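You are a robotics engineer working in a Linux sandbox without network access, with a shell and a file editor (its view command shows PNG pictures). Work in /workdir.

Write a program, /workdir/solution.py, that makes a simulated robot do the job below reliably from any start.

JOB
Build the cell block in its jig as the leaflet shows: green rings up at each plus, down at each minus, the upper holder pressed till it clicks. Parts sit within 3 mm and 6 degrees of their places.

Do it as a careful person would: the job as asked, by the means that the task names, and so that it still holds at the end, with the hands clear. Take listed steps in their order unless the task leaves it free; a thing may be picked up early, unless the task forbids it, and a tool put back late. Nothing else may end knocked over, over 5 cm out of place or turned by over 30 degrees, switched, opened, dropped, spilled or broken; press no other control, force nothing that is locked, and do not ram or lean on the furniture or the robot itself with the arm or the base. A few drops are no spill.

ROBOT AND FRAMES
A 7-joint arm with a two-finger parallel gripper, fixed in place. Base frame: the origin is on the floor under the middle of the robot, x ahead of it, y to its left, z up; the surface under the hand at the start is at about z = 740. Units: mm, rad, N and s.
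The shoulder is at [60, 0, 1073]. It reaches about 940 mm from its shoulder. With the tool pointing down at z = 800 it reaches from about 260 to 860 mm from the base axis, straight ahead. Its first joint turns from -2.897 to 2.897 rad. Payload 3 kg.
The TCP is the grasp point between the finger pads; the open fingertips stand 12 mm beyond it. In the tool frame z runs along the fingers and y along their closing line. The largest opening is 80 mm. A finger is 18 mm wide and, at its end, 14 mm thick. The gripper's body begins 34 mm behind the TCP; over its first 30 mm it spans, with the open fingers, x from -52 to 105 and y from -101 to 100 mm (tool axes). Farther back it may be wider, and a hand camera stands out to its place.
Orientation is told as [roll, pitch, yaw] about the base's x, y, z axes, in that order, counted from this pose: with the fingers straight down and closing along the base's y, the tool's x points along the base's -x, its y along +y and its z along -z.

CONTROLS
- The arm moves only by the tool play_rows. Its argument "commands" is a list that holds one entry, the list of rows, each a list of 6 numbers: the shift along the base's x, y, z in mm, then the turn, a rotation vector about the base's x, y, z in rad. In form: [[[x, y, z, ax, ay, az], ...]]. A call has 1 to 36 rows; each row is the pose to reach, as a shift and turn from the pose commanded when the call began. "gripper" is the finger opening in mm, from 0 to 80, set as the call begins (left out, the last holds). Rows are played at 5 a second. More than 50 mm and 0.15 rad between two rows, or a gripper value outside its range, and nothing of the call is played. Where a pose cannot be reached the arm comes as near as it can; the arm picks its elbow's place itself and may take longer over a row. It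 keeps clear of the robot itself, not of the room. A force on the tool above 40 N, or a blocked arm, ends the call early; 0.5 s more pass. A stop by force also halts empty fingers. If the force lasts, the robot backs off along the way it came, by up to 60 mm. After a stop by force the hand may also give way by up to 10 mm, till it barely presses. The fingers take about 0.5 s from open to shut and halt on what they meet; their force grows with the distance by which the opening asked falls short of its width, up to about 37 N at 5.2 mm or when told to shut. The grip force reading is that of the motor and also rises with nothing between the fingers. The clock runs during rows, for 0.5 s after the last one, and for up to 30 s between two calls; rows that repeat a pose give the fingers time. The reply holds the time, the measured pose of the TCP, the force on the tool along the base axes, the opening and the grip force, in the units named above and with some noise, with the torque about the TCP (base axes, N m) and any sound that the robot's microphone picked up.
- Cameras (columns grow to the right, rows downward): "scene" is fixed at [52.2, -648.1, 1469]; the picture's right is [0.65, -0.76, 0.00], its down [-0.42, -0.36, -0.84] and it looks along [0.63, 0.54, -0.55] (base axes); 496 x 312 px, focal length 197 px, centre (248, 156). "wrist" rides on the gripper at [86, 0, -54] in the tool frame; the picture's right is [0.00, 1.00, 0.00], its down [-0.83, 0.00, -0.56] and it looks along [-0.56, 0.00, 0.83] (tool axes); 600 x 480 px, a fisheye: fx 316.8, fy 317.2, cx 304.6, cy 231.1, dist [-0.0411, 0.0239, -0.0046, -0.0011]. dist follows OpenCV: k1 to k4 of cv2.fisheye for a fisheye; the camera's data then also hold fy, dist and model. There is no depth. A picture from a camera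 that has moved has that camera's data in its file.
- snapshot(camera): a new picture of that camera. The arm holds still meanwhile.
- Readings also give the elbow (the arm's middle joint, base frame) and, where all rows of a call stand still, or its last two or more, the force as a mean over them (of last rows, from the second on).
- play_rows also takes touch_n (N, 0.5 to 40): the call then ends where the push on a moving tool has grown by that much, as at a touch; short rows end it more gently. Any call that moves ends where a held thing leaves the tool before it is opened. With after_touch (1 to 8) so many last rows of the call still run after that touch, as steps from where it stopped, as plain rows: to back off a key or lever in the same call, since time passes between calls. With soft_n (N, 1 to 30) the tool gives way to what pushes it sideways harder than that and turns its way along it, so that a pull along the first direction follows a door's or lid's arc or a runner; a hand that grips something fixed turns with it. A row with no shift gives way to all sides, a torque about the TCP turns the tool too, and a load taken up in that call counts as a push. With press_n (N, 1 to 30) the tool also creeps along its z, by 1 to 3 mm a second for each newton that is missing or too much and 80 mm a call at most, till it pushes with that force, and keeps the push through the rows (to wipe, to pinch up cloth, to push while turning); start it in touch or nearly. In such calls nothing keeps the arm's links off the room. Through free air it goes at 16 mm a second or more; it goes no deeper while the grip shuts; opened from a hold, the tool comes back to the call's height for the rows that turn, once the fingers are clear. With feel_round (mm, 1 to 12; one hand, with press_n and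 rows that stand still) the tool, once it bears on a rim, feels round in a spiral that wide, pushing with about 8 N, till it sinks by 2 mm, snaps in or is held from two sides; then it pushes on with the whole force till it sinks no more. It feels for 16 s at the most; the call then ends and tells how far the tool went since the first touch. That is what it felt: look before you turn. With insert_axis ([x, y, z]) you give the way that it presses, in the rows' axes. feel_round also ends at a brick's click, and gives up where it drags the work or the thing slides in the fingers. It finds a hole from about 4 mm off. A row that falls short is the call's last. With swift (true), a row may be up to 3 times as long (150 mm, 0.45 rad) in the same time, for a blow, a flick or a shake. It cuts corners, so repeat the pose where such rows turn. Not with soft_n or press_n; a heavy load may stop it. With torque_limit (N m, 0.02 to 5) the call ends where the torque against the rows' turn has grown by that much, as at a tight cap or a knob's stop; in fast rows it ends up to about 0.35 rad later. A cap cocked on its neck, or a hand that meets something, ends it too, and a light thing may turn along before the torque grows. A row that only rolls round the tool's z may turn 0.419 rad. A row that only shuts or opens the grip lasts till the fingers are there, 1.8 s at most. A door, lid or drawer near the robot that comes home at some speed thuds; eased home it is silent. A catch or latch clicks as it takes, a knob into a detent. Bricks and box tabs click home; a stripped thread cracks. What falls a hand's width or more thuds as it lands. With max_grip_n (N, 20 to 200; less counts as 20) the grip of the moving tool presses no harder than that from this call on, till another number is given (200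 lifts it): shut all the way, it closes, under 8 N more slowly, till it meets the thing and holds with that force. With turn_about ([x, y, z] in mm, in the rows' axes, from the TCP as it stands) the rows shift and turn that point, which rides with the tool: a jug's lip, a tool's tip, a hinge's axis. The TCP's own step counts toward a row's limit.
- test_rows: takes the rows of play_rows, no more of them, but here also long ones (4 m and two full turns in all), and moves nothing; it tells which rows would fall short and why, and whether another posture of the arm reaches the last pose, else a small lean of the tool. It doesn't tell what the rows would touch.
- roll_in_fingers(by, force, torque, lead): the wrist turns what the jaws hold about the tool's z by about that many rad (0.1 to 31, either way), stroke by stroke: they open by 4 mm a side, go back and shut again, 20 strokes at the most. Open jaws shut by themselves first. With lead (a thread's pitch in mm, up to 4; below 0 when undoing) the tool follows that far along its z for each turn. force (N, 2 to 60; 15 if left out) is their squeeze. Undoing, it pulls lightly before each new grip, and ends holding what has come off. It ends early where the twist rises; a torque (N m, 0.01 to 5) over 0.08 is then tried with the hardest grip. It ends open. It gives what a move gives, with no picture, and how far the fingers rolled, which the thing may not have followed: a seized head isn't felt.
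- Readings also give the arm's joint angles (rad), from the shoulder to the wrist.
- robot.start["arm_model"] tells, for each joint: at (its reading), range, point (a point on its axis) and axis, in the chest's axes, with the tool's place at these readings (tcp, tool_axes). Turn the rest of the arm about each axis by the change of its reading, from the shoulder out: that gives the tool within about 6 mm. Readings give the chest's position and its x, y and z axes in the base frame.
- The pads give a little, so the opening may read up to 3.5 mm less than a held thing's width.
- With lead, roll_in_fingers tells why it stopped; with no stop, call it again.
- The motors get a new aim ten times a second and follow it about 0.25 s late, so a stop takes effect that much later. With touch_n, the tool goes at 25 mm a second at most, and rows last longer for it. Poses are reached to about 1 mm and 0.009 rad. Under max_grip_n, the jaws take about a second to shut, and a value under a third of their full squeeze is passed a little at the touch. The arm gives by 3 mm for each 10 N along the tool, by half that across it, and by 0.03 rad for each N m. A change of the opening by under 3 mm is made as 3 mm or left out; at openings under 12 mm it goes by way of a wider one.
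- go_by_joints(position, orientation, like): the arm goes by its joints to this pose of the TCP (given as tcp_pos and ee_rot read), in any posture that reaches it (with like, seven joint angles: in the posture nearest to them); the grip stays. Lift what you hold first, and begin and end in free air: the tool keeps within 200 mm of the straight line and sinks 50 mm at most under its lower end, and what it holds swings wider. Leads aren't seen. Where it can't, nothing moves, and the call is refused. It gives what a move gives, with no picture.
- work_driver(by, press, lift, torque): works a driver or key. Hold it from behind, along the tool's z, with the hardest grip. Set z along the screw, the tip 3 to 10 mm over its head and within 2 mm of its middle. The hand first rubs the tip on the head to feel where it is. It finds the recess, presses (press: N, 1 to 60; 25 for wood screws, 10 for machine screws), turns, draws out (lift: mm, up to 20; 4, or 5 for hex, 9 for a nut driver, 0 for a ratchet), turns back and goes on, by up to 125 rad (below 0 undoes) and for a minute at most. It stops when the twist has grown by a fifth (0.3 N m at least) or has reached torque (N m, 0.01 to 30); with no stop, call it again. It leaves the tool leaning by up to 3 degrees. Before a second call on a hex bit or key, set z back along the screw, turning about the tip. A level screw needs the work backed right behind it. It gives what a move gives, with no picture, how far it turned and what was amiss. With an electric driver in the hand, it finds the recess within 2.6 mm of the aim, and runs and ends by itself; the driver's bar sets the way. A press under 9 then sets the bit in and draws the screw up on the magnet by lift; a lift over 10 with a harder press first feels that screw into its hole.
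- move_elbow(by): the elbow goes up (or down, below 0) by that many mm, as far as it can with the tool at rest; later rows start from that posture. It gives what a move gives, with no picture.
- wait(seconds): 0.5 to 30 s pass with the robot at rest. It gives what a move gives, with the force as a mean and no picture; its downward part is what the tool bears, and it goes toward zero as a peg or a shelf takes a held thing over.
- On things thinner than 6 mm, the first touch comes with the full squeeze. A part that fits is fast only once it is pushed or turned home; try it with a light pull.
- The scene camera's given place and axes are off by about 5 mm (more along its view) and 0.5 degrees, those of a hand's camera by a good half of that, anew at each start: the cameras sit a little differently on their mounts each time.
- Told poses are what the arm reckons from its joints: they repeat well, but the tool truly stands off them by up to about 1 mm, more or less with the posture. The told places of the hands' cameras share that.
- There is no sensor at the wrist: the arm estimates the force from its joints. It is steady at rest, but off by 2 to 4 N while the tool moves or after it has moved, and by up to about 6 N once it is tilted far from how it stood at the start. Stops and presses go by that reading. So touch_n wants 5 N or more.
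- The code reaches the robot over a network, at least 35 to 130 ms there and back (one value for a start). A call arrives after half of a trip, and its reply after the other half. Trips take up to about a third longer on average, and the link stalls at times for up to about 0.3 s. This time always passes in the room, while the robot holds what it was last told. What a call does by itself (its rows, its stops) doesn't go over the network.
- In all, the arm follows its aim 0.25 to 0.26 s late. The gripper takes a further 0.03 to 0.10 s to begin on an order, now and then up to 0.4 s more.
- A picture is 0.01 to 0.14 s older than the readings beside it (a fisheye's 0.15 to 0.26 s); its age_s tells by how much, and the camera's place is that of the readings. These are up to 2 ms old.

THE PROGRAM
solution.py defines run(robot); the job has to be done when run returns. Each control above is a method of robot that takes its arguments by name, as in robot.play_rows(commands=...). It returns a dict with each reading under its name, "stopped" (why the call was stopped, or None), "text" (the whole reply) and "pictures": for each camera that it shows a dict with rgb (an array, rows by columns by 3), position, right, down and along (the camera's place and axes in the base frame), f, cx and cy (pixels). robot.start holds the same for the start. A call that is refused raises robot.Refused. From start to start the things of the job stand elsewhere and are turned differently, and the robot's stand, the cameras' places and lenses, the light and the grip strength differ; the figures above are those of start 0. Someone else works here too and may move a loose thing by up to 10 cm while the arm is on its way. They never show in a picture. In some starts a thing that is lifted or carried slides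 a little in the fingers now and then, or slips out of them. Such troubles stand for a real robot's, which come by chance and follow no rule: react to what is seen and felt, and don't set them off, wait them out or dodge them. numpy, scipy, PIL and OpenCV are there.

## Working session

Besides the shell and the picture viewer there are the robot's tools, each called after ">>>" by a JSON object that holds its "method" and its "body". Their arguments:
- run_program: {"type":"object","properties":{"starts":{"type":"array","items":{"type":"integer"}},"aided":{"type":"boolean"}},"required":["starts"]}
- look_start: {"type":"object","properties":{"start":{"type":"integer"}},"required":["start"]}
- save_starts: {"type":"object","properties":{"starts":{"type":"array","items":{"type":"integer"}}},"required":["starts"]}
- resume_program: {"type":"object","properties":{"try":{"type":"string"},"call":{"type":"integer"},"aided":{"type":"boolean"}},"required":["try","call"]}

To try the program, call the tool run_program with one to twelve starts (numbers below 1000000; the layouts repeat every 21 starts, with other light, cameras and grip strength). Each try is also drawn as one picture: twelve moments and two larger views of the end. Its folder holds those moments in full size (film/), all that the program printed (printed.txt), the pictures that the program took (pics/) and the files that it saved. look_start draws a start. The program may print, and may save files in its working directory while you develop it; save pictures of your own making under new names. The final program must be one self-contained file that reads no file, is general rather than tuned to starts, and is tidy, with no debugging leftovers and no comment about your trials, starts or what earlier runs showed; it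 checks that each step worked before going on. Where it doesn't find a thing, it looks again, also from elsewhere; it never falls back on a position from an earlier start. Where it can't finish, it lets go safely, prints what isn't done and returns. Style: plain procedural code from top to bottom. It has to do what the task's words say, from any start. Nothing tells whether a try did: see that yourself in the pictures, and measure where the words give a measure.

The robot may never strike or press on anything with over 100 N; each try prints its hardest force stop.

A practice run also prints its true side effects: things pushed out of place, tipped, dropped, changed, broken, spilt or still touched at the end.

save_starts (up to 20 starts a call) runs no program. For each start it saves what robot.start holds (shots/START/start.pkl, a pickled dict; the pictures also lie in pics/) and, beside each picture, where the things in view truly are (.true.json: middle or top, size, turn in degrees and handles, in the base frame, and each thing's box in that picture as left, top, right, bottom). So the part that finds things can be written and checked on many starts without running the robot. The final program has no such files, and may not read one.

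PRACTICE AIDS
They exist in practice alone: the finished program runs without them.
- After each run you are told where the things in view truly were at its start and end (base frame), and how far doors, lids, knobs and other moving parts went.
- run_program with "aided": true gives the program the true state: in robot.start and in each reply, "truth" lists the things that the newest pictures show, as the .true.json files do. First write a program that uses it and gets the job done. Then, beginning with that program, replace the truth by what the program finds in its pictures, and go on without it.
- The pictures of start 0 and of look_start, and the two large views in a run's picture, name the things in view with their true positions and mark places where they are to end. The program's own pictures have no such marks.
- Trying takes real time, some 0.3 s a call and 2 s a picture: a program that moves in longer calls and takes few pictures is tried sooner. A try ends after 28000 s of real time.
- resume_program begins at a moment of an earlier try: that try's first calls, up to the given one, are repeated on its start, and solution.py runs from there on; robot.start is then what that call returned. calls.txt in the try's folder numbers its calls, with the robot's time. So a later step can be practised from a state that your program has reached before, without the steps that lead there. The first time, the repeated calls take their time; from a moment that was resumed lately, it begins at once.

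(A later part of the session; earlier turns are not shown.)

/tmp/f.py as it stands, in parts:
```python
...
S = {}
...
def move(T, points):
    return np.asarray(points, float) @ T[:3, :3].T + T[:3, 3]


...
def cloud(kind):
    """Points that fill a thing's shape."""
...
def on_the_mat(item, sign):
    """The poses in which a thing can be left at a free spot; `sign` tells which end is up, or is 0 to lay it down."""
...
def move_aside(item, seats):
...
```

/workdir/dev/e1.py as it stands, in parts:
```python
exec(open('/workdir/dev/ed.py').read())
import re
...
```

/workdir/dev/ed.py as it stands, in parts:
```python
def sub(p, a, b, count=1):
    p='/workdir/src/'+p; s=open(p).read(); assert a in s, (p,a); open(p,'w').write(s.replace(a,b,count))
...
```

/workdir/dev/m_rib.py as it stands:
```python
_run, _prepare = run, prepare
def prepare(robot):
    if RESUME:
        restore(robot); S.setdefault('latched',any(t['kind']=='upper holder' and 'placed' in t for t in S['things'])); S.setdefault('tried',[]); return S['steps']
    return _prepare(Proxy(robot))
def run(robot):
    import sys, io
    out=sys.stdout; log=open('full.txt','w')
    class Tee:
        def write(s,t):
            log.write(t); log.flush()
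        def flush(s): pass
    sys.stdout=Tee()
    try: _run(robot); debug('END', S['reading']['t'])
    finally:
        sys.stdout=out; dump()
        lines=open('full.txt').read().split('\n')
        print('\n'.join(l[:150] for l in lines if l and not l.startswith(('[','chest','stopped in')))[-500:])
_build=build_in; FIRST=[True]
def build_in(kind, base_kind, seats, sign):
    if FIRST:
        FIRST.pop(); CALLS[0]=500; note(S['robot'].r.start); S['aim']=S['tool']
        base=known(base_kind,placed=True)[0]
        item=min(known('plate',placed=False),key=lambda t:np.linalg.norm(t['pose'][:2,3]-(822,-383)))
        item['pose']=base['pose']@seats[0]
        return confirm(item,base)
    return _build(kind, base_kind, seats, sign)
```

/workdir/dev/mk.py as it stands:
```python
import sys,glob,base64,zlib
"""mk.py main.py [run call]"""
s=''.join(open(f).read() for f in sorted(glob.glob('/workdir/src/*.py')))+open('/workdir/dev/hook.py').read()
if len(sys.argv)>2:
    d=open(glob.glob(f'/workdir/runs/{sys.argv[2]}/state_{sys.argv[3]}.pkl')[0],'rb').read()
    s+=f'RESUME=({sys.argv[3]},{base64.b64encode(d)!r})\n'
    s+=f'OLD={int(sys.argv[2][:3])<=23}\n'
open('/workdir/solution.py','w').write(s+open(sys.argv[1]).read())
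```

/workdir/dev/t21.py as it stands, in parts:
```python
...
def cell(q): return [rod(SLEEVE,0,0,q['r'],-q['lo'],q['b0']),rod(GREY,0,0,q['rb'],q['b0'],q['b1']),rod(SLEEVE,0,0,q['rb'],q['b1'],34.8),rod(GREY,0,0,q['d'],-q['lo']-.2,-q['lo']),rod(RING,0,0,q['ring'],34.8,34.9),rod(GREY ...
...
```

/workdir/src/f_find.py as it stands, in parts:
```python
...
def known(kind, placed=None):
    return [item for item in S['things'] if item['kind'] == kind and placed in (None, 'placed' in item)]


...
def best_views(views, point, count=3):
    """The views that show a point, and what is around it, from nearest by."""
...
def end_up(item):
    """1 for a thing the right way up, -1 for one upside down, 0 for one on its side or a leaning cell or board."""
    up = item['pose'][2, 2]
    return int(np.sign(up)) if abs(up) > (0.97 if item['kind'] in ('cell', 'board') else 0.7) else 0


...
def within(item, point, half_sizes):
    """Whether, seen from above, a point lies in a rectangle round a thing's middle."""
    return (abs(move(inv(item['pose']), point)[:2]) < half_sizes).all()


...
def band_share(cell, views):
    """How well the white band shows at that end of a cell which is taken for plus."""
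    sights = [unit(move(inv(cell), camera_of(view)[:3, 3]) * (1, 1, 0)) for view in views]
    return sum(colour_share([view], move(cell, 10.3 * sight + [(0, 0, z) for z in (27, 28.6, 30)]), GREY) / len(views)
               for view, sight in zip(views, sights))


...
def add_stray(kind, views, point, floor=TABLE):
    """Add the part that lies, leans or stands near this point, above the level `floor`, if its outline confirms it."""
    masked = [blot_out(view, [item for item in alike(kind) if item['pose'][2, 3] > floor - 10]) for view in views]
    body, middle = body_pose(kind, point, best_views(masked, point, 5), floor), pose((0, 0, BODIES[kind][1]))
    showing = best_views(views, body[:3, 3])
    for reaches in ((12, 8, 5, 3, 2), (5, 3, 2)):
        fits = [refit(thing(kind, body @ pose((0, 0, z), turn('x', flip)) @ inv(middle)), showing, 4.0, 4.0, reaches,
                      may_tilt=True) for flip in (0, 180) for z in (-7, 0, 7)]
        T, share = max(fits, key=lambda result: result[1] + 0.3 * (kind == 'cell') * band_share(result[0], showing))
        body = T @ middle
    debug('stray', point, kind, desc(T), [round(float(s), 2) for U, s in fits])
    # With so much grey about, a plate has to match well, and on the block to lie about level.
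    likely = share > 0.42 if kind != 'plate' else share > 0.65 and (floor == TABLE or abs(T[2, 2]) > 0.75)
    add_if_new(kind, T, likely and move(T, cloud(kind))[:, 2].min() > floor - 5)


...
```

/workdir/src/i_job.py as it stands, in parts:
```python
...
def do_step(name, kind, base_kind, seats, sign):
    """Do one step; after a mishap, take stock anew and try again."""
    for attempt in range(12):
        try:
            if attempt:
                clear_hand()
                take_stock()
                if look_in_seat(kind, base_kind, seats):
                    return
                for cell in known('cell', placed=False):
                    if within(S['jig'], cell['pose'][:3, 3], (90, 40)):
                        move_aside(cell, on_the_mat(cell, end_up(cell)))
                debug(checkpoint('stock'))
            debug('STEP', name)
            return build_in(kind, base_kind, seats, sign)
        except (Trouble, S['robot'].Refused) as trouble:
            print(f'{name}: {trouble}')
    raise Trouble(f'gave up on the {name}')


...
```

```bash
cd /workdir; cat > /tmp/e.py <<'EOF'
exec(open('/workdir/dev/ed.py').read())
sub(I,"""                for cell in known('cell', placed=False):
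                    if within(S['jig'], cell['pose'][:3, 3], (90, 40)):
                        move_aside(cell, on_the_mat(cell, end_up(cell)))
""","""                for part in known('cell', placed=False) + known('plate', placed=False):
                    if within(S['jig'], part['pose'][:3, 3], (90, 40)):
                        move_aside(part, on_the_mat(part, end_up(part)))
""")
sub(F,"""        T, share = max(fits, key=lambda result: result[1] + 0.3 * (kind == 'cell') * band_share(result[0], showing))
        body = T @ middle
""","""        T, share = max(fits, key=lambda result: merit(*result))
        body = T @ middle
""")
sub(F,"""    showing = best_views(views, body[:3, 3])
    for reaches in""","""    showing = best_views(views, body[:3, 3])

    def sunk(T):
        return move(T, cloud(kind))[:, 2].min() < floor - 5

    def merit(T, share):
        return share + 0.3 * (kind == 'cell') * band_share(T, showing) - 0.1 * (kind == 'plate') * sunk(T)

    for reaches in""")
sub(F,"""likely and move(T, cloud(kind))[:, 2].min() > floor - 5)""","""likely and not sunk(T))""")
EOF
python /tmp/e.py; python dev/mk.py dev/m_rib.py 071_start90 470; sed -n '/^def add_stray/,/^def add_cells/p' src/f_find.py
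```

```text
def add_stray(kind, views, point, floor=TABLE):
    """Add the part that lies, leans or stands near this point, above the level `floor`, if its outline confirms it."""
    masked = [blot_out(view, [item for item in alike(kind) if item['pose'][2, 3] > floor - 10]) for view in views]
    body, middle = body_pose(kind, point, best_views(masked, point, 5), floor), pose((0, 0, BODIES[kind][1]))
    showing = best_views(views, body[:3, 3])

    def sunk(T):
        return move(T, cloud(kind))[:, 2].min() < floor - 5

    def merit(T, share):
        return share + 0.3 * (kind == 'cell') * band_share(T, showing) - 0.1 * (kind == 'plate') * sunk(T)

    for reaches in ((12, 8, 5, 3, 2), (5, 3, 2)):
        fits = [refit(thing(kind, body @ pose((0, 0, z), turn('x', flip)) @ inv(middle)), showing, 4.0, 4.0, reaches,
                      may_tilt=True) for flip in (0, 180) for z in (-7, 0, 7)]
        T, share = max(fits, key=lambda result: merit(*result))
        body = T @ middle
    debug('stray', point, kind, desc(T), [round(float(s), 2) for U, s in fits])
    # With so much grey about, a plate has to match well, and on the block to lie about level.
    likely = share > 0.42 if kind != 'plate' else share > 0.65 and (floor == TABLE or abs(T[2, 2]) > 0.75)
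    add_if_new(kind, T, likely and not sunk(T))


def add_cells_in_the_block(views):
```

>>> {"method": "resume_program", "body": {"try": "071_start90", "call": 500}}

```text
start 90: the program ran to its end; ended at 1156 s after 119 calls; force stops 0; side effects: none; picture: runs/075_start90/film.png
truly, at the start (base frame, mm): black lower holder middle [833.0, 221.0, 776.0], turned 7.0 degrees; green sensing board middle [620.0, 547.0, 781.0], turned -18.0 degrees; banded cell middle [828.0, -166.0, 775.0], turned 46.0 degrees; banded cell middle [700.0, -233.0, 781.0], turned -61.0 degrees; banded cell middle [712.0, -297.0, 781.0], turned 80.0 degrees; banded cell middle [674.0, -271.0, 781.0], turned 33.0 degrees; banded cell middle [820.0, -114.0, 775.0], turned -169.0 degrees; banded cell middle [551.0, 290.0, 775.0], turned 8.0 degrees; banded cell middle [725.0, -195.0, 781.0], turned -155.0 degrees; banded cell middle [763.0, 346.0, 781.0], turned -166.0 degrees; banded cell middle [761.0, 392.0, 781.0], turned 100.0 degrees; banded cell middle [584.0, 457.0, 775.0], turned -31.0 degrees; banded cell middle [715.0, 390.0, 781.0], turned 53.0 degrees; banded cell middle [759.0, 438.0, 781.0], turned 6.0 degrees; tabbed nickel plate middle [903.0, -196.0, 750.0], turned -33.0 degrees; tabbed nickel plate middle [822.0, -383.0, 750.0], turned -62.0 degrees
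truly, at the end (base frame, mm): black lower holder middle [645.0, 99.0, 786.0], turned -90.0 degrees; banded cell middle [627.0, 112.0, 787.0], turned -48.0 degrees; banded cell middle [627.0, 38.0, 787.0], turned 152.0 degrees; banded cell middle [627.0, 87.0, 787.0], turned -53.0 degrees; banded cell middle [627.0, 161.0, 787.0], turned -75.0 degrees; banded cell middle [662.0, 38.0, 787.0], turned 80.0 degrees; tabbed nickel plate middle [644.0, 148.0, 835.0], turned -90.0 degrees; tabbed nickel plate middle [644.0, 50.0, 835.0], turned -90.0 degrees; tabbed nickel plate middle [645.0, 99.0, 835.0], turned -90.0 degrees; blue upper holder middle [644.0, 99.0, 821.0], turned -90.0 degrees; yellow cell caddy middle [719.0, -246.0, 752.0], turned -124.0 degrees; yellow cell caddy middle [738.0, 391.0, 752.0], turned -88.0 degrees
nickel plate 2: the plate does not sit in its place
The cell block is built.
```

```bash
cd /workdir; python dev/final.py; cp solution.py dev/final_076.py; cp -r src src_076; grep -n "debug\|desc(\|checkpoint\|open(" solution.py
```

```text
unused top: set()
UNDEFINED in through {'pace'}
UNDEFINED in glide {'pace'}
1841 lines False False
1524:def drag_into_the_open(item):
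1557:        drag_into_the_open(item)
1639:        drag_into_the_open(item)
```

>>> {"method": "run_program", "body": {"starts": [136,137,138,139,140,141,142,143,144,145,146,147]}}

```text
start 136: the program ran to its end; ended at 1156 s after 587 calls; force stops 0; side effects: none; picture: runs/076_start136/film.png
truly, at the start (base frame, mm): black lower holder middle [704.0, 246.0, 776.0], turned -2.0 degrees; green sensing board middle [699.0, 540.0, 781.0], turned -1.0 degrees; banded cell middle [655.0, -160.0, 781.0], turned 10.0 degrees; banded cell middle [609.0, -152.0, 781.0], turned -37.0 degrees; banded cell middle [647.0, -205.0, 781.0], turned 104.0 degrees; banded cell middle [602.0, -198.0, 781.0], turned 57.0 degrees; banded cell middle [768.0, -178.0, 775.0], turned -66.0 degrees; banded cell middle [572.0, 308.0, 775.0], turned -106.0 degrees; banded cell middle [617.0, -107.0, 781.0], turned -131.0 degrees; banded cell middle [720.0, 350.0, 781.0], turned -157.0 degrees; banded cell middle [711.0, 395.0, 781.0], turned 109.0 degrees; banded cell middle [591.0, 446.0, 775.0], turned 151.0 degrees; banded cell middle [666.0, 386.0, 781.0], turned 62.0 degrees; banded cell middle [702.0, 440.0, 781.0], turned 15.0 degrees; tabbed nickel plate middle [440.0, -353.0, 750.0], turned 164.0 degrees; tabbed nickel plate middle [772.0, -451.0, 750.0], turned -67.0 degrees
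truly, at the end (base frame, mm): black lower holder middle [595.0, 99.0, 786.0], turned -90.0 degrees; banded cell middle [578.0, 38.0, 788.0], turned -27.0 degrees; banded cell middle [613.0, 38.0, 788.0], turned 91.0 degrees; tabbed nickel plate middle [596.0, 50.0, 835.0], turned -90.0 degrees; tabbed nickel plate middle [597.0, 148.0, 836.0], turned -90.0 degrees; tabbed nickel plate middle [596.0, 99.0, 835.0], turned 89.0 degrees; blue upper holder middle [597.0, 99.0, 821.0], turned -90.0 degrees; yellow cell caddy middle [632.0, -156.0, 752.0], turned -100.0 degrees; leaflet middle [987.0, 114.0, 873.0], turned -97.0 degrees; yellow cell caddy middle [688.0, 390.0, 752.0], turned -79.0 degrees
nickel plate 1: the plate does not sit in its place
nickel plate 2: the plate is not where it was
The cell block is built.

start 137: the program ran to its end; ended at 1686 s after 811 calls; force stops 0; side effects: none; picture: runs/076_start137/film.png
truly, at the start (base frame, mm): black lower holder middle [718.0, 317.0, 776.0], turned -6.0 degrees; green sensing board middle [749.0, 577.0, 781.0], turned 1.0 degrees; banded cell middle [788.0, -154.0, 775.0], turned -114.0 degrees; banded cell middle [675.0, -139.0, 781.0], turned -19.0 degrees; banded cell middle [727.0, -178.0, 781.0], turned 122.0 degrees; banded cell middle [682.0, -185.0, 781.0], turned 75.0 degrees; banded cell middle [812.0, -93.0, 775.0], turned -117.0 degrees; banded cell middle [563.0, 317.0, 775.0], turned -112.0 degrees; banded cell middle [668.0, -94.0, 781.0], turned -113.0 degrees; banded cell middle [725.0, 402.0, 781.0], turned -166.0 degrees; banded cell middle [803.0, 449.0, 775.0], turned -149.0 degrees; banded cell middle [675.0, 492.0, 781.0], turned -41.0 degrees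; banded cell middle [677.0, 446.0, 781.0], turned 53.0 degrees; banded cell middle [721.0, 494.0, 781.0], turned 6.0 degrees; tabbed nickel plate middle [531.0, -114.0, 750.0], turned 75.0 degrees; tabbed nickel plate middle [500.0, -270.0, 750.0], turned 69.0 degrees
truly, at the end (base frame, mm): black lower holder middle [595.0, 149.0, 786.0], turned -90.0 degrees; banded cell middle [613.0, 88.0, 787.0], turned -165.0 degrees; banded cell middle [577.0, 88.0, 787.0], turned 3.0 degrees; tabbed nickel plate middle [595.0, 100.0, 835.0], turned 89.0 degrees; tabbed nickel plate middle [596.0, 149.0, 835.0], turned 90.0 degrees; tabbed nickel plate middle [596.0, 198.0, 835.0], turned -90.0 degrees; blue upper holder middle [595.0, 149.0, 821.0], turned -90.0 degrees; yellow cell caddy middle [698.0, -136.0, 752.0], turned -82.0 degrees; leaflet middle [985.0, 132.0, 873.0], turned -80.0 degrees; yellow cell caddy middle [700.0, 447.0, 752.0], turned -88.0 degrees
plus cell in the near row, column 1: the cell slipped out of the fingers
plus cell in the near row, column 5: the cell is not where it was
minus cell in the far row, column 2: the cell slipped out of the fingers
minus cell in the near row, column 6: the cell slipped out of the fingers
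The cell block is built.

start 138: the program ran to its end; ended at 854 s after 455 calls; force stops 0; side effects: none; picture: runs/076_start138/film.png
truly, at the start (base frame, mm): black lower holder middle [744.0, 199.0, 776.0], turned 136.0 degrees; green sensing board middle [671.0, 534.0, 781.0], turned -30.0 degrees; banded cell middle [873.0, -192.0, 775.0], turned 40.0 degrees; banded cell middle [681.0, -211.0, 781.0], turned -31.0 degrees; banded cell middle [724.0, -260.0, 781.0], turned 110.0 degrees; banded cell middle [678.0, -256.0, 781.0], turned 63.0 degrees; banded cell middle [762.0, -88.0, 775.0], turned 153.0 degrees; banded cell middle [500.0, 363.0, 775.0], turned -57.0 degrees; banded cell middle [685.0, -165.0, 781.0], turned -125.0 degrees; banded cell middle [729.0, 338.0, 781.0], turned -177.0 degrees; banded cell middle [736.0, 384.0, 781.0], turned 89.0 degrees; banded cell middle [559.0, 443.0, 775.0], turned 1.0 degrees; banded cell middle [690.0, 391.0, 781.0], turned 42.0 degrees; banded cell middle [743.0, 429.0, 781.0], turned -5.0 degrees; tabbed nickel plate middle [547.0, -186.0, 750.0], turned 179.0 degrees; tabbed nickel plate middle [809.0, -295.0, 750.0], turned -23.0 degrees
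truly, at the end (base frame, mm): black lower holder middle [595.0, 101.0, 786.0], turned 90.0 degrees; banded cell middle [577.0, 39.0, 787.0], turned -20.0 degrees; banded cell middle [612.0, 39.0, 787.0], turned 67.0 degrees; tabbed nickel plate middle [595.0, 52.0, 835.0], turned -90.0 degrees; tabbed nickel plate middle [595.0, 150.0, 835.0], turned 90.0 degrees; tabbed nickel plate middle [595.0, 101.0, 835.0], turned -90.0 degrees; blue upper holder middle [595.0, 101.0, 821.0], turned 90.0 degrees; yellow cell caddy middle [704.0, -212.0, 752.0], turned -94.0 degrees; leaflet middle [993.0, 90.0, 873.0], turned -86.0 degrees; yellow cell caddy middle [713.0, 387.0, 752.0], turned -99.0 degrees
The cell block is built.

start 139: the program ran to its end; ended at 1059 s after 519 calls; force stops 0; side effects: none; picture: runs/076_start139/film.png
truly, at the start (base frame, mm): black lower holder middle [753.0, 192.0, 776.0], turned 137.0 degrees; green sensing board middle [582.0, 568.0, 781.0], turned -15.0 degrees; banded cell middle [833.0, -191.0, 775.0], turned 150.0 degrees; banded cell middle [669.0, -203.0, 781.0], turned -24.0 degrees; banded cell middle [717.0, -247.0, 781.0], turned 117.0 degrees; banded cell middle [671.0, -249.0, 781.0], turned 70.0 degrees; banded cell middle [763.0, -141.0, 775.0], turned -11.0 degrees; banded cell middle [637.0, 318.0, 775.0], turned 84.0 degrees; banded cell middle [667.0, -157.0, 781.0], turned -118.0 degrees; banded cell middle [738.0, 332.0, 781.0], turned -170.0 degrees; banded cell middle [811.0, 392.0, 775.0], turned 56.0 degrees; banded cell middle [655.0, 474.0, 750.0], turned 47.0 degrees; banded cell middle [694.0, 380.0, 781.0], turned 49.0 degrees; banded cell middle [742.0, 424.0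, 781.0], turned 2.0 degrees; tabbed nickel plate middle [813.0, 22.0, 750.0], turned -73.0 degrees; tabbed nickel plate middle [575.0, -274.0, 750.0], turned 110.0 degrees
truly, at the end (base frame, mm): black lower holder middle [596.0, 100.0, 786.0], turned 90.0 degrees; banded cell middle [578.0, 113.0, 787.0], turned -54.0 degrees; banded cell middle [578.0, 137.0, 787.0], turned -140.0 degrees; banded cell middle [578.0, 88.0, 787.0], turned 173.0 degrees; banded cell middle [578.0, 162.0, 787.0], turned 55.0 degrees; banded cell middle [578.0, 39.0, 787.0], turned -11.0 degrees; banded cell middle [578.0, 64.0, 787.0], turned -69.0 degrees; banded cell middle [613.0, 39.0, 787.0], turned 79.0 degrees; tabbed nickel plate middle [596.0, 52.0, 835.0], turned 90.0 degrees; tabbed nickel plate middle [596.0, 149.0, 835.0], turned -90.0 degrees; tabbed nickel plate middle [596.0, 100.0, 835.0], turned 90.0 degrees; blue upper holder middle [595.0, 100.0, 821.0], turned 90.0 degrees; yellow cell caddy middle [692.0, -202.0, 752.0], turned -87.0 degrees; leaflet middle [977.0, 38.0, 873.0], turned -85.0 degrees; yellow cell caddy middle [717.0, 379.0, 752.0], turned -92.0 degrees
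The cell block is built.

start 140: the program ran to its end; ended at 1267 s after 654 calls; force stops 0; side effects: none; picture: runs/076_start140/film.png
truly, at the start (base frame, mm): black lower holder middle [746.0, 259.0, 776.0], turned -86.0 degrees; green sensing board middle [701.0, 580.0, 781.0], turned 8.0 degrees; banded cell middle [786.0, -21.0, 775.0], turned 172.0 degrees; banded cell middle [517.0, -157.0, 775.0], turned 164.0 degrees; banded cell middle [732.0, -194.0, 781.0], turned 119.0 degrees; banded cell middle [686.0, -198.0, 781.0], turned 72.0 degrees; banded cell middle [787.0, 27.0, 775.0], turned -71.0 degrees; banded cell middle [626.0, 326.0, 775.0], turned -38.0 degrees; banded cell middle [678.0, -107.0, 781.0], turned -116.0 degrees; banded cell middle [745.0, 392.0, 781.0], turned 177.0 degrees; banded cell middle [757.0, 436.0, 781.0], turned 83.0 degrees; banded cell middle [575.0, 372.0, 775.0], turned 25.0 degrees; banded cell middle [713.0, 448.0, 781.0], turned 36.0 degrees; banded cell middle [769.0, 480.0, 781.0], turned -11.0 degrees; tabbed nickel plate middle [458.0, 45.0, 750.0], turned 43.0 degrees; tabbed nickel plate middle [479.0, -365.0, 750.0], turned 32.0 degrees
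truly, at the end (base frame, mm): black lower holder middle [595.0, 151.0, 786.0], turned -90.0 degrees; banded cell middle [577.0, 89.0, 788.0], turned -9.0 degrees; banded cell middle [613.0, 89.0, 788.0], turned -151.0 degrees; tabbed nickel plate middle [595.0, 102.0, 835.0], turned -89.0 degrees; tabbed nickel plate middle [595.0, 151.0, 835.0], turned 91.0 degrees; tabbed nickel plate middle [594.0, 200.0, 835.0], turned -89.0 degrees; blue upper holder middle [595.0, 151.0, 821.0], turned 91.0 degrees; yellow cell caddy middle [705.0, -150.0, 752.0], turned -85.0 degrees; leaflet middle [964.0, 167.0, 873.0], turned -87.0 degrees; yellow cell caddy middle [734.0, 442.0, 752.0], turned -105.0 degrees
minus cell in the far row, column 2: the cell slipped out of the fingers
nickel plate 3: the plate is not where it was
nickel plate 3: the plate slipped out of the fingers
The cell block is built.

start 141: the program ran to its end; ended at 990 s after 537 calls; force stops 0; side effects: none; picture: runs/076_start141/film.png
truly, at the start (base frame, mm): black lower holder middle [728.0, -335.0, 776.0], turned 87.0 degrees; green sensing board middle [852.0, 22.0, 781.0], turned -76.0 degrees; banded cell middle [496.0, -630.0, 775.0], turned -149.0 degrees; banded cell middle [292.0, -501.0, 775.0], turned 42.0 degrees; banded cell middle [421.0, -604.0, 781.0], turned 71.0 degrees; banded cell middle [387.0, -573.0, 781.0], turned 24.0 degrees; banded cell middle [574.0, -507.0, 775.0], turned -107.0 degrees; banded cell middle [689.0, -184.0, 775.0], turned -79.0 degrees; banded cell middle [449.0, -505.0, 781.0], turned -164.0 degrees; banded cell middle [837.0, -258.0, 781.0], turned 147.0 degrees; banded cell middle [870.0, -226.0, 781.0],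 turned 53.0 degrees; banded cell middle [752.0, -57.0, 775.0], turned -156.0 degrees; banded cell middle [838.0, -193.0, 781.0], turned 6.0 degrees; banded cell middle [903.0, -193.0, 781.0], turned -41.0 degrees; tabbed nickel plate middle [372.0, -399.0, 750.0], turned 20.0 degrees; tabbed nickel plate middle [231.0, -579.0, 750.0], turned -36.0 degrees
truly, at the end (base frame, mm): black lower holder middle [561.0, -279.0, 786.0], turned 45.0 degrees; banded cell middle [522.0, -293.0, 787.0], turned 57.0 degrees; banded cell middle [575.0, -241.0, 787.0], turned 117.0 degrees; banded cell middle [540.0, -275.0, 787.0], turned 70.0 degrees; banded cell middle [558.0, -258.0, 787.0], turned -110.0 degrees; banded cell middle [505.0, -310.0, 787.0], turned -76.0 degrees; banded cell middle [592.0, -223.0, 787.0], turned 158.0 degrees; banded cell middle [530.0, -335.0, 787.0], turned 34.0 degrees; tabbed nickel plate middle [562.0, -279.0, 835.0], turned 45.0 degrees; tabbed nickel plate middle [596.0, -244.0, 835.0], turned 45.0 degrees; tabbed nickel plate middle [527.0, -314.0, 835.0], turned 45.0 degrees; blue upper holder middle [561.0, -279.0, 821.0], turned -135.0 degrees; yellow cell caddy middle [435.0, -555.0, 752.0], turned -133.0 degrees; leaflet middle [837.0, -511.0, 873.0], turned -132.0 degrees; yellow cell caddy middle [854.0, -209.0, 752.0], turned -135.0 degrees
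upper holder: the upper holder slipped out of the fingers
nickel plate 3: the plate is not where it was
The cell block is built.

start 142: the program ran to its end; ended at 980 s after 520 calls; force stops 0; side effects: none; picture: runs/076_start142/film.png
truly, at the start (base frame, mm): black lower holder middle [729.0, 205.0, 776.0], turned 70.0 degrees; green sensing board middle [719.0, 525.0, 781.0], turned 3.0 degrees; banded cell middle [846.0, -150.0, 775.0], turned -70.0 degrees; banded cell middle [540.0, -213.0, 775.0], turned 101.0 degrees; banded cell middle [711.0, -264.0, 781.0], turned 116.0 degrees; banded cell middle [665.0, -266.0, 781.0], turned 69.0 degrees; banded cell middle [779.0, -136.0, 775.0], turned 82.0 degrees; banded cell middle [623.0, 267.0, 775.0], turned 136.0 degrees; banded cell middle [662.0, -174.0, 781.0], turned -119.0 degrees; banded cell middle [739.0, 339.0, 781.0], turned -160.0 degrees; banded cell middle [807.0, 439.0, 775.0], turned 57.0 degrees; banded cell middle [553.0, 378.0, 775.0], turned -70.0 degrees; banded cell middle [688.0, 379.0, 781.0], turned 59.0 degrees; banded cell middle [727.0, 430.0, 781.0], turned 12.0 degrees; tabbed nickel plate middle [651.0, -400.0, 750.0], turned -165.0 degrees; tabbed nickel plate middle [912.0, -197.0, 750.0], turned 85.0 degrees
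truly, at the end (base frame, mm): black lower holder middle [595.0, 101.0, 786.0], turned 90.0 degrees; green sensing board middle [594.0, 101.0, 785.0], turned 90.0 degrees; banded cell middle [577.0, 64.0, 787.0], turned 131.0 degrees; banded cell middle [577.0, 138.0, 787.0], turned -140.0 degrees; banded cell middle [577.0, 88.0, 787.0], turned -169.0 degrees; banded cell middle [577.0, 162.0, 787.0], turned 109.0 degrees; banded cell middle [577.0, 39.0, 787.0], turned -10.0 degrees; banded cell middle [577.0, 113.0, 787.0], turned -116.0 degrees; banded cell middle [612.0, 39.0, 787.0], turned 86.0 degrees; tabbed nickel plate middle [595.0, 150.0, 835.0], turned -90.0 degrees; tabbed nickel plate middle [594.0, 101.0, 835.0], turned 90.0 degrees; tabbed nickel plate middle [594.0, 52.0, 835.0], turned -90.0 degrees; blue upper holder middle [594.0, 101.0, 821.0], turned 90.0 degrees; yellow cell caddy middle [686.0, -219.0, 752.0], turned -88.0 degrees; leaflet middle [966.0, 150.0, 873.0], turned -93.0 degrees; yellow cell caddy middle [710.0, 382.0, 752.0], turned -82.0 degrees
The cell block is built.

start 143: the program ran to its end; ended at 1858 s after 827 calls; force stops 0; side effects: none; picture: runs/076_start143/film.png
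truly, at the start (base frame, mm): black lower holder middle [737.0, 318.0, 776.0], turned 138.0 degrees; green sensing board middle [666.0, 610.0, 781.0], turned -17.0 degrees; banded cell middle [869.0, -61.0, 775.0], turned 69.0 degrees; banded cell middle [658.0, -69.0, 781.0], turned -5.0 degrees; banded cell middle [718.0, -95.0, 781.0], turned 136.0 degrees; banded cell middle [675.0, -112.0, 781.0], turned 89.0 degrees; banded cell middle [739.0, 66.0, 775.0], turned -172.0 degrees; banded cell middle [465.0, 353.0, 775.0], turned -129.0 degrees; banded cell middle [641.0, -26.0, 781.0], turned -99.0 degrees; banded cell middle [754.0, 434.0, 781.0], turned -166.0 degrees; banded cell middle [752.0, 479.0, 781.0], turned 100.0 degrees; banded cell middle [486.0, 405.0, 775.0], turned -20.0 degrees; banded cell middle [706.0, 478.0, 781.0], turned 53.0 degrees; banded cell middle [750.0, 525.0, 781.0], turned 6.0 degrees; tabbed nickel plate middle [678.0, -353.0, 750.0], turned -19.0 degrees; tabbed nickel plate middle [828.0, 71.0, 750.0], turned -120.0 degrees
truly, at the end (base frame, mm): black lower holder middle [596.0, 201.0, 786.0], turned 90.0 degrees; banded cell middle [613.0, 139.0, 787.0], turned 164.0 degrees; banded cell middle [578.0, 139.0, 787.0], turned -55.0 degrees; tabbed nickel plate middle [596.0, 201.0, 835.0], turned -90.0 degrees; tabbed nickel plate middle [596.0, 250.0, 835.0], turned -90.0 degrees; tabbed nickel plate middle [596.0, 152.0, 835.0], turned -89.0 degrees; blue upper holder middle [595.0, 201.0, 821.0], turned -90.0 degrees; yellow cell caddy middle [679.0, -60.0, 752.0], turned -68.0 degrees; yellow cell caddy middle [729.0, 479.0, 752.0], turned -88.0 degrees; leaflet middle [998.0, 290.0, 873.0], turned -87.0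 degrees
lower holder: the lower holder slipped out of the fingers
plus cell in the far row, column 1: the cell slipped out of the fingers
plus cell in the near row, column 5: the cell is not where it was
minus cell in the far row, column 2: the cell slipped out of the fingers
minus cell in the far row, column 4: the cell slipped out of the fingers
minus cell in the near row, column 6: the cell slipped out of the fingers
nickel plate 2: the plate slipped out of the fingers
The cell block is built.

start 144: the program ran to its end; ended at 1168 s after 586 calls; force stops 0; side effects: none; picture: runs/076_start144/film.png
truly, at the start (base frame, mm): black lower holder middle [772.0, 252.0, 776.0], turned -145.0 degrees; green sensing board middle [670.0, 610.0, 781.0], turned 8.0 degrees; banded cell middle [732.0, -118.0, 781.0], turned 19.0 degrees; banded cell middle [537.0, -177.0, 775.0], turned 124.0 degrees; banded cell middle [731.0, -164.0, 781.0], turned 113.0 degrees; banded cell middle [685.0, -164.0, 781.0], turned 66.0 degrees; banded cell middle [874.0, -103.0, 775.0], turned 67.0 degrees; banded cell middle [695.0, 375.0, 781.0], turned 150.0 degrees; banded cell middle [686.0, -72.0, 781.0], turned -122.0 degrees; banded cell middle [741.0, 379.0, 781.0], turned -163.0 degrees; banded cell middle [828.0, 405.0, 775.0], turned 63.0 degrees; banded cell middle [600.0, 525.0, 775.0], turned 160.0 degrees; banded cell middle [691.0, 420.0, 781.0], turned 56.0 degrees; banded cell middle [733.0, 470.0, 781.0], turned 9.0 degrees; tabbed nickel plate middle [813.0, -37.0, 750.0], turned 94.0 degrees; tabbed nickel plate middle [606.0, -379.0, 750.0], turned 68.0 degrees
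truly, at the end (base frame, mm): black lower holder middle [595.0, 151.0, 786.0], turned 90.0 degrees; banded cell middle [577.0, 114.0, 787.0], turned 139.0 degrees; banded cell middle [577.0, 89.0, 787.0], turned -34.0 degrees; banded cell middle [612.0, 89.0, 787.0], turned 84.0 degrees; tabbed nickel plate middle [594.0, 102.0, 835.0], turned -90.0 degrees; tabbed nickel plate middle [594.0, 200.0, 835.0], turned 90.0 degrees; tabbed nickel plate middle [594.0, 151.0, 835.0], turned 90.0 degrees; blue upper holder middle [595.0, 151.0, 821.0], turned -90.0 degrees; yellow cell caddy middle [708.0, -118.0, 752.0], turned -90.0 degrees; yellow cell caddy middle [714.0, 422.0, 752.0], turned -85.0 degrees; leaflet middle [989.0, 172.0, 873.0], turned -95.0 degrees
plus cell in the far row, column 1: the cell slipped out of the fingers
plus cell in the far row, column 1: the cell is not in the fingers as it should be
nickel plate 3: the plate slipped out of the fingers
The cell block is built.

start 145: the program ran to its end; ended at 1003 s after 557 calls; force stops 1, the hardest at 40 N; side effects: none; picture: runs/076_start145/film.png
truly, at the start (base frame, mm): black lower holder middle [749.0, 208.0, 776.0], turned -77.0 degrees; green sensing board middle [708.0, 545.0, 781.0], turned -13.0 degrees; banded cell middle [865.0, -184.0, 775.0], turned 21.0 degrees; banded cell middle [664.0, -212.0, 781.0], turned -20.0 degrees; banded cell middle [716.0, -252.0, 781.0], turned 121.0 degrees; banded cell middle [670.0, -258.0, 781.0], turned 74.0 degrees; banded cell middle [704.0, -161.0, 781.0], turned -67.0 degrees; banded cell middle [509.0, 179.0, 775.0], turned 52.0 degrees; banded cell middle [658.0, -167.0, 781.0], turned -114.0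 degrees; banded cell middle [720.0, 356.0, 781.0], turned -167.0 degrees; banded cell middle [814.0, 341.0, 775.0], turned 172.0 degrees; banded cell middle [591.0, 372.0, 775.0], turned 121.0 degrees; banded cell middle [673.0, 401.0, 781.0], turned 52.0 degrees; banded cell middle [718.0, 448.0, 781.0], turned 5.0 degrees; tabbed nickel plate middle [859.0, -75.0, 750.0], turned -1.0 degrees; tabbed nickel plate middle [620.0, -409.0, 750.0], turned -38.0 degrees
truly, at the end (base frame, mm): black lower holder middle [596.0, 101.0, 786.0], turned -90.0 degrees; banded cell middle [578.0, 39.0, 787.0], turned -11.0 degrees; banded cell middle [614.0, 39.0, 787.0], turned 81.0 degrees; tabbed nickel plate middle [595.0, 150.0, 835.0], turned 90.0 degrees; tabbed nickel plate middle [596.0, 101.0, 835.0], turned 91.0 degrees; tabbed nickel plate middle [595.0, 52.0, 835.0], turned 90.0 degrees; blue upper holder middle [596.0, 101.0, 821.0], turned -90.0 degrees; yellow cell caddy middle [687.0, -209.0, 752.0], turned -83.0 degrees; yellow cell caddy middle [696.0, 401.0, 752.0], turned -89.0 degrees; leaflet middle [994.0, 201.0, 873.0], turned -77.0 degrees
The cell block is built.

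start 146: the program ran to its end; ended at 1040 s after 524 calls; force stops 0; side effects: none; picture: runs/076_start146/film.png
truly, at the start (base frame, mm): black lower holder middle [755.0, 213.0, 776.0], turned 120.0 degrees; green sensing board middle [663.0, 568.0, 781.0], turned -31.0 degrees; banded cell middle [697.0, -180.0, 781.0], turned 51.0 degrees; banded cell middle [499.0, -146.0, 775.0], turned -65.0 degrees; banded cell middle [721.0, -219.0, 781.0], turned 145.0 degrees; banded cell middle [682.0, -243.0, 781.0], turned 98.0 degrees; banded cell middle [633.0, -99.0, 750.0], turned -142.0 degrees; banded cell middle [583.0, 257.0, 775.0], turned 22.0 degrees; banded cell middle [634.0, -164.0, 781.0], turned -90.0 degrees; banded cell middle [756.0, 341.0, 781.0], turned 171.0 degrees; banded cell middle [773.0, 384.0, 781.0], turned 77.0 degrees; banded cell middle [641.0, 434.0, 775.0], turned -156.0 degrees; banded cell middle [730.0, 401.0, 781.0], turned 30.0 degrees; banded cell middle [789.0, 427.0, 781.0], turned -17.0 degrees; tabbed nickel plate middle [812.0, -155.0, 750.0], turned 62.0 degrees; tabbed nickel plate middle [695.0, -354.0, 750.0], turned 64.0 degrees
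truly, at the end (base frame, mm): black lower holder middle [594.0, 100.0, 786.0], turned 90.0 degrees; banded cell middle [577.0, 112.0, 787.0], turned -50.0 degrees; banded cell middle [577.0, 137.0, 787.0], turned 176.0 degrees; banded cell middle [577.0, 88.0, 787.0], turned -156.0 degrees; banded cell middle [577.0, 161.0, 787.0], turned -7.0 degrees; banded cell middle [577.0, 39.0, 787.0], turned 11.0 degrees; banded cell middle [612.0, 39.0, 787.0], turned -161.0 degrees; banded cell middle [612.0, 162.0, 787.0], turned -178.0 degrees; tabbed nickel plate middle [594.0, 149.0, 835.0], turned 90.0 degrees; tabbed nickel plate middle [594.0, 100.0, 835.0], turned 90.0 degrees; tabbed nickel plate middle [594.0, 51.0, 835.0], turned -90.0 degrees; blue upper holder middle [594.0, 100.0, 821.0], turned -90.0 degrees; yellow cell caddy middle [678.0, -192.0, 752.0], turned -59.0 degrees; leaflet middle [974.0, 203.0, 873.0], turned -95.0 degrees; yellow cell caddy middle [751.0, 393.0, 752.0], turned -111.0 degrees
The cell block is built.

start 147: the program ran to its end; ended at 1564 s after 756 calls; force stops 0; side effects: none; picture: runs/076_start147/film.png
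truly, at the start (base frame, mm): black lower holder middle [749.0, 282.0, 776.0], turned 16.0 degrees; green sensing board middle [703.0, 608.0, 781.0], turned -15.0 degrees; banded cell middle [726.0, -148.0, 781.0], turned 20.0 degrees; banded cell middle [644.0, -8.0, 775.0], turned 143.0 degrees; banded cell middle [726.0, -194.0, 781.0], turned 114.0 degrees; banded cell middle [680.0, -194.0, 781.0], turned 67.0 degrees; banded cell middle [833.0, 10.0, 775.0], turned -86.0 degrees; banded cell middle [572.0, 315.0, 775.0], turned -113.0 degrees; banded cell middle [680.0, -102.0, 781.0], turned -121.0 degrees; banded cell middle [789.0, 387.0, 781.0], turned -152.0 degrees; banded cell middle [776.0, 431.0, 781.0], turned 114.0 degrees; banded cell middle [654.0, 520.0, 775.0], turned -4.0 degrees; banded cell middle [732.0, 418.0, 781.0], turned 67.0 degrees; banded cell middle [763.0, 475.0, 781.0], turned 20.0 degrees; tabbed nickel plate middle [602.0, -401.0, 750.0], turned -99.0 degrees; tabbed nickel plate middle [547.0, -166.0, 750.0], turned 130.0 degrees
truly, at the end (base frame, mm): black lower holder middle [595.0, 151.0, 786.0], turned -90.0 degrees; banded cell middle [577.0, 212.0, 787.0], turned 6.0 degrees; banded cell middle [577.0, 163.0, 787.0], turned 143.0 degrees; banded cell middle [612.0, 89.0, 788.0], turned -152.0 degrees; banded cell middle [577.0, 188.0, 787.0], turned 99.0 degrees; banded cell middle [577.0, 114.0, 787.0], turned 170.0 degrees; banded cell middle [577.0, 138.0, 787.0], turned -11.0 degrees; banded cell middle [577.0, 89.0, 787.0], turned -143.0 degrees; tabbed nickel plate middle [595.0, 200.0, 835.0], turned -90.0 degrees; tabbed nickel plate middle [594.0, 102.0, 835.0], turned -89.0 degrees; tabbed nickel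 plate middle [595.0, 151.0, 835.0], turned 90.0 degrees; blue upper holder middle [594.0, 151.0, 821.0], turned 90.0 degrees; yellow cell caddy middle [703.0, -146.0, 752.0], turned -89.0 degrees; leaflet middle [996.0, 148.0, 873.0], turned -100.0 degrees; yellow cell caddy middle [754.0, 425.0, 752.0], turned -74.0 degrees
plus cell in the near row, column 3: the cell slipped out of the fingers
minus cell in the far row, column 6: the cell slipped out of the fingers
minus cell in the far row, column 6: the cell slipped out of the fingers
board: the board slipped out of the fingers
board: the board slipped out of the fingers
upper holder: the upper holder slipped out of the fingers
The cell block is built.
```

```bash
cd /workdir; python dev/offs.py 076; python dev/polar_check.py 076; cat dev/polar_check.py | head -60
```

```text
076_start136 cells [0.5 0.2] | upper [-0.   1.8] yaw -0.4 tilt [-0. -0.] | jig [0.1 0. ] | [-1.1  2.3](0.9) | [-0.3  1.4](1.0) | [-0.   1.5](0.0)
076_start137 cells [0.3 0.2] | upper [-0.1  0.1] yaw -0.5 tilt [-0. -0.] | jig [0.2 0.2] | [-1.   1.1](0.7) | [-0.2  0.5](0.9) | [-0.1 -0.3](0.0)
076_start138 cells [-0.8 -0.4] | upper [-1.1 -0.5] yaw 0.1 tilt [0. 0.] | jig [0.2 0.1] | [-2.1  0. ](0.9) | [-1.1 -0.3](0.9) | [-1.1 -0.4](0.0)
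076_start139 cells [-0.8  0.6] | upper [-0.8  0.5] yaw 0.1 tilt [-0. -0.] | jig [0.1 0.4] | [-0.8  0.4](0.0) | [-1.3  0.7](0.9) | [-0.8  0.5](0.0)
076_start140 cells [-1.   0.2] | upper [-1.2  0. ] yaw 0.7 tilt [-0.  0.] | jig [0.3 0. ] | [-2.2 -1.1](0.9) | [-1.4  0.3](0.9) | [-1.2  0.7](0.0)
076_start141 cells [-0.4 -0.6] | upper [ 0.4 -0.8] yaw -0.1 tilt [ 0. -0.] | jig [-0.1 -0.1] | [-1.1 -0.5](0.9) | [-0.2 -0.8](1.0) | [ 0.4 -1. ](0.0)
076_start142 cells [-1.  -0.5] | upper [-1.2 -0.6] yaw -0.1 tilt [-0.  0.] | jig [0.2 0.1] | [-1.9  0. ](0.9) | [-1.7 -1.2](0.9) | [-1.2 -0.7](0.0)
076_start143 cells [-1.   0.6] | upper [-1.3  0.3] yaw -0.1 tilt [ 0. -0.] | jig [0.4 0.2] | [-2.1  0.9](0.9) | [-1.5  0.9](0.9) | [-1.3  0.3](0.0)
076_start144 cells [-0.8 -0.7] | upper [-1.  -0.5] yaw 0.1 tilt [-0. -0.] | jig [ 0.1 -0.1] | [-1.  -0.7](0.0) | [-1.6 -1.2](0.9) | [-1.  -0.5](0.0)
076_start145 cells [-0.6 -0.6] | upper [-0.8  1. ] yaw 0.1 tilt [-0.  0.] | jig [0.1 0.1] | [-0.9  0.9](0.0) | [-1.   0.7](0.9) | [-0.9  1. ](0.0)
076_start146 cells [-0.4 -0.6] | upper [-0.7 -0.8] yaw -0.1 tilt [-0.  0.] | jig [0.3 0.1] | [-1.8 -1. ](0.9) | [-0.7 -0.8](0.9) | [-0.7 -0.9](0.0)
076_start147 cells [-0.7  0.4] | upper [-1.  -0.5] yaw -0.0 tilt [ 0. -0.] | jig [0.2 0.4] | [-2. -0.](1.0) | [-1.4  0.2](0.9) | [-1.  -0.5](0.0)
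marks [1. 0. 1. 0. 1. 0.]
marks [1. 0. 1. 0. 1. 0.]
marks [1. 0. 1. 0. 1. 0.]
marks [1. 0. 1. 0. 1. 0.]
marks [1. 0. 1. 0. 1. 0.]
marks [1. 0. 1. 0. 1. 0.]
marks [1. 0. 1. 0. 1. 0.]
marks [1. 0. 1. 0. 1. 0.]
marks [1. 0. 1. 0. 1. 0.]
marks [1. 0. 1. 0. 1. 0.]
marks [1. 0. 1. 0. 1. 0.]
marks [1. 0. 1. 0. 1. 0.]
import sys
exec(open('/workdir/dev/fin.py').read())
runs=sorted(os.path.basename(d) for d in glob.glob(f'runs/{sys.argv[1]}_start*'))
tiles=[]
for run in runs:
    S.pop('gain',None)
    setup(run); J=S['jig']['pose']; best=None
    for n in nums(run)[20:]:
        p=json.load(open(f'runs/{run}/pics/{n:03d}_wrist.json'))
        c=move(inv(J),p['position'])
        mid=np.r_[J[:2,3],TABLE+82]
        if abs(np.linalg.norm(np.array(p['position'])-mid)-170)<5 and abs(abs(c[0])-72)<8 and abs(c[1])<8:
            v=view(run,n)
            pts=move(J,[(u,w,76) for u in np.linspace(-70,70,30) for w in np.linspace(-28,28,12)])
            if colour_share([v],pts,BLUE)<0.12: best=n
            else: break
    v=view(run,best); rgb=pic(run,best)['rgb']
    xs,ys=np.meshgrid(np.arange(-90,90,0.45),np.arange(36,-64,-0.45))
    z=np.where(ys<-36,0,73.7)
    px=project(move(inv(camera_of(v))@J,np.dstack([xs,ys,z]))).astype(np.float32)
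    im=cv2.remap(rgb,px,None,cv2.INTER_CUBIC)[...,::-1].copy()
    cv2.putText(im,f'{run} #{best}',(3,12),0,.42,(0,255,255),1); tiles.append(im)
while len(tiles)%3: tiles.append(tiles[0]*0)
cv2.imwrite('dev/a.png',np.vstack([np.hstack(tiles[i:i+3]) for i in range(0,len(tiles),3)]))
```

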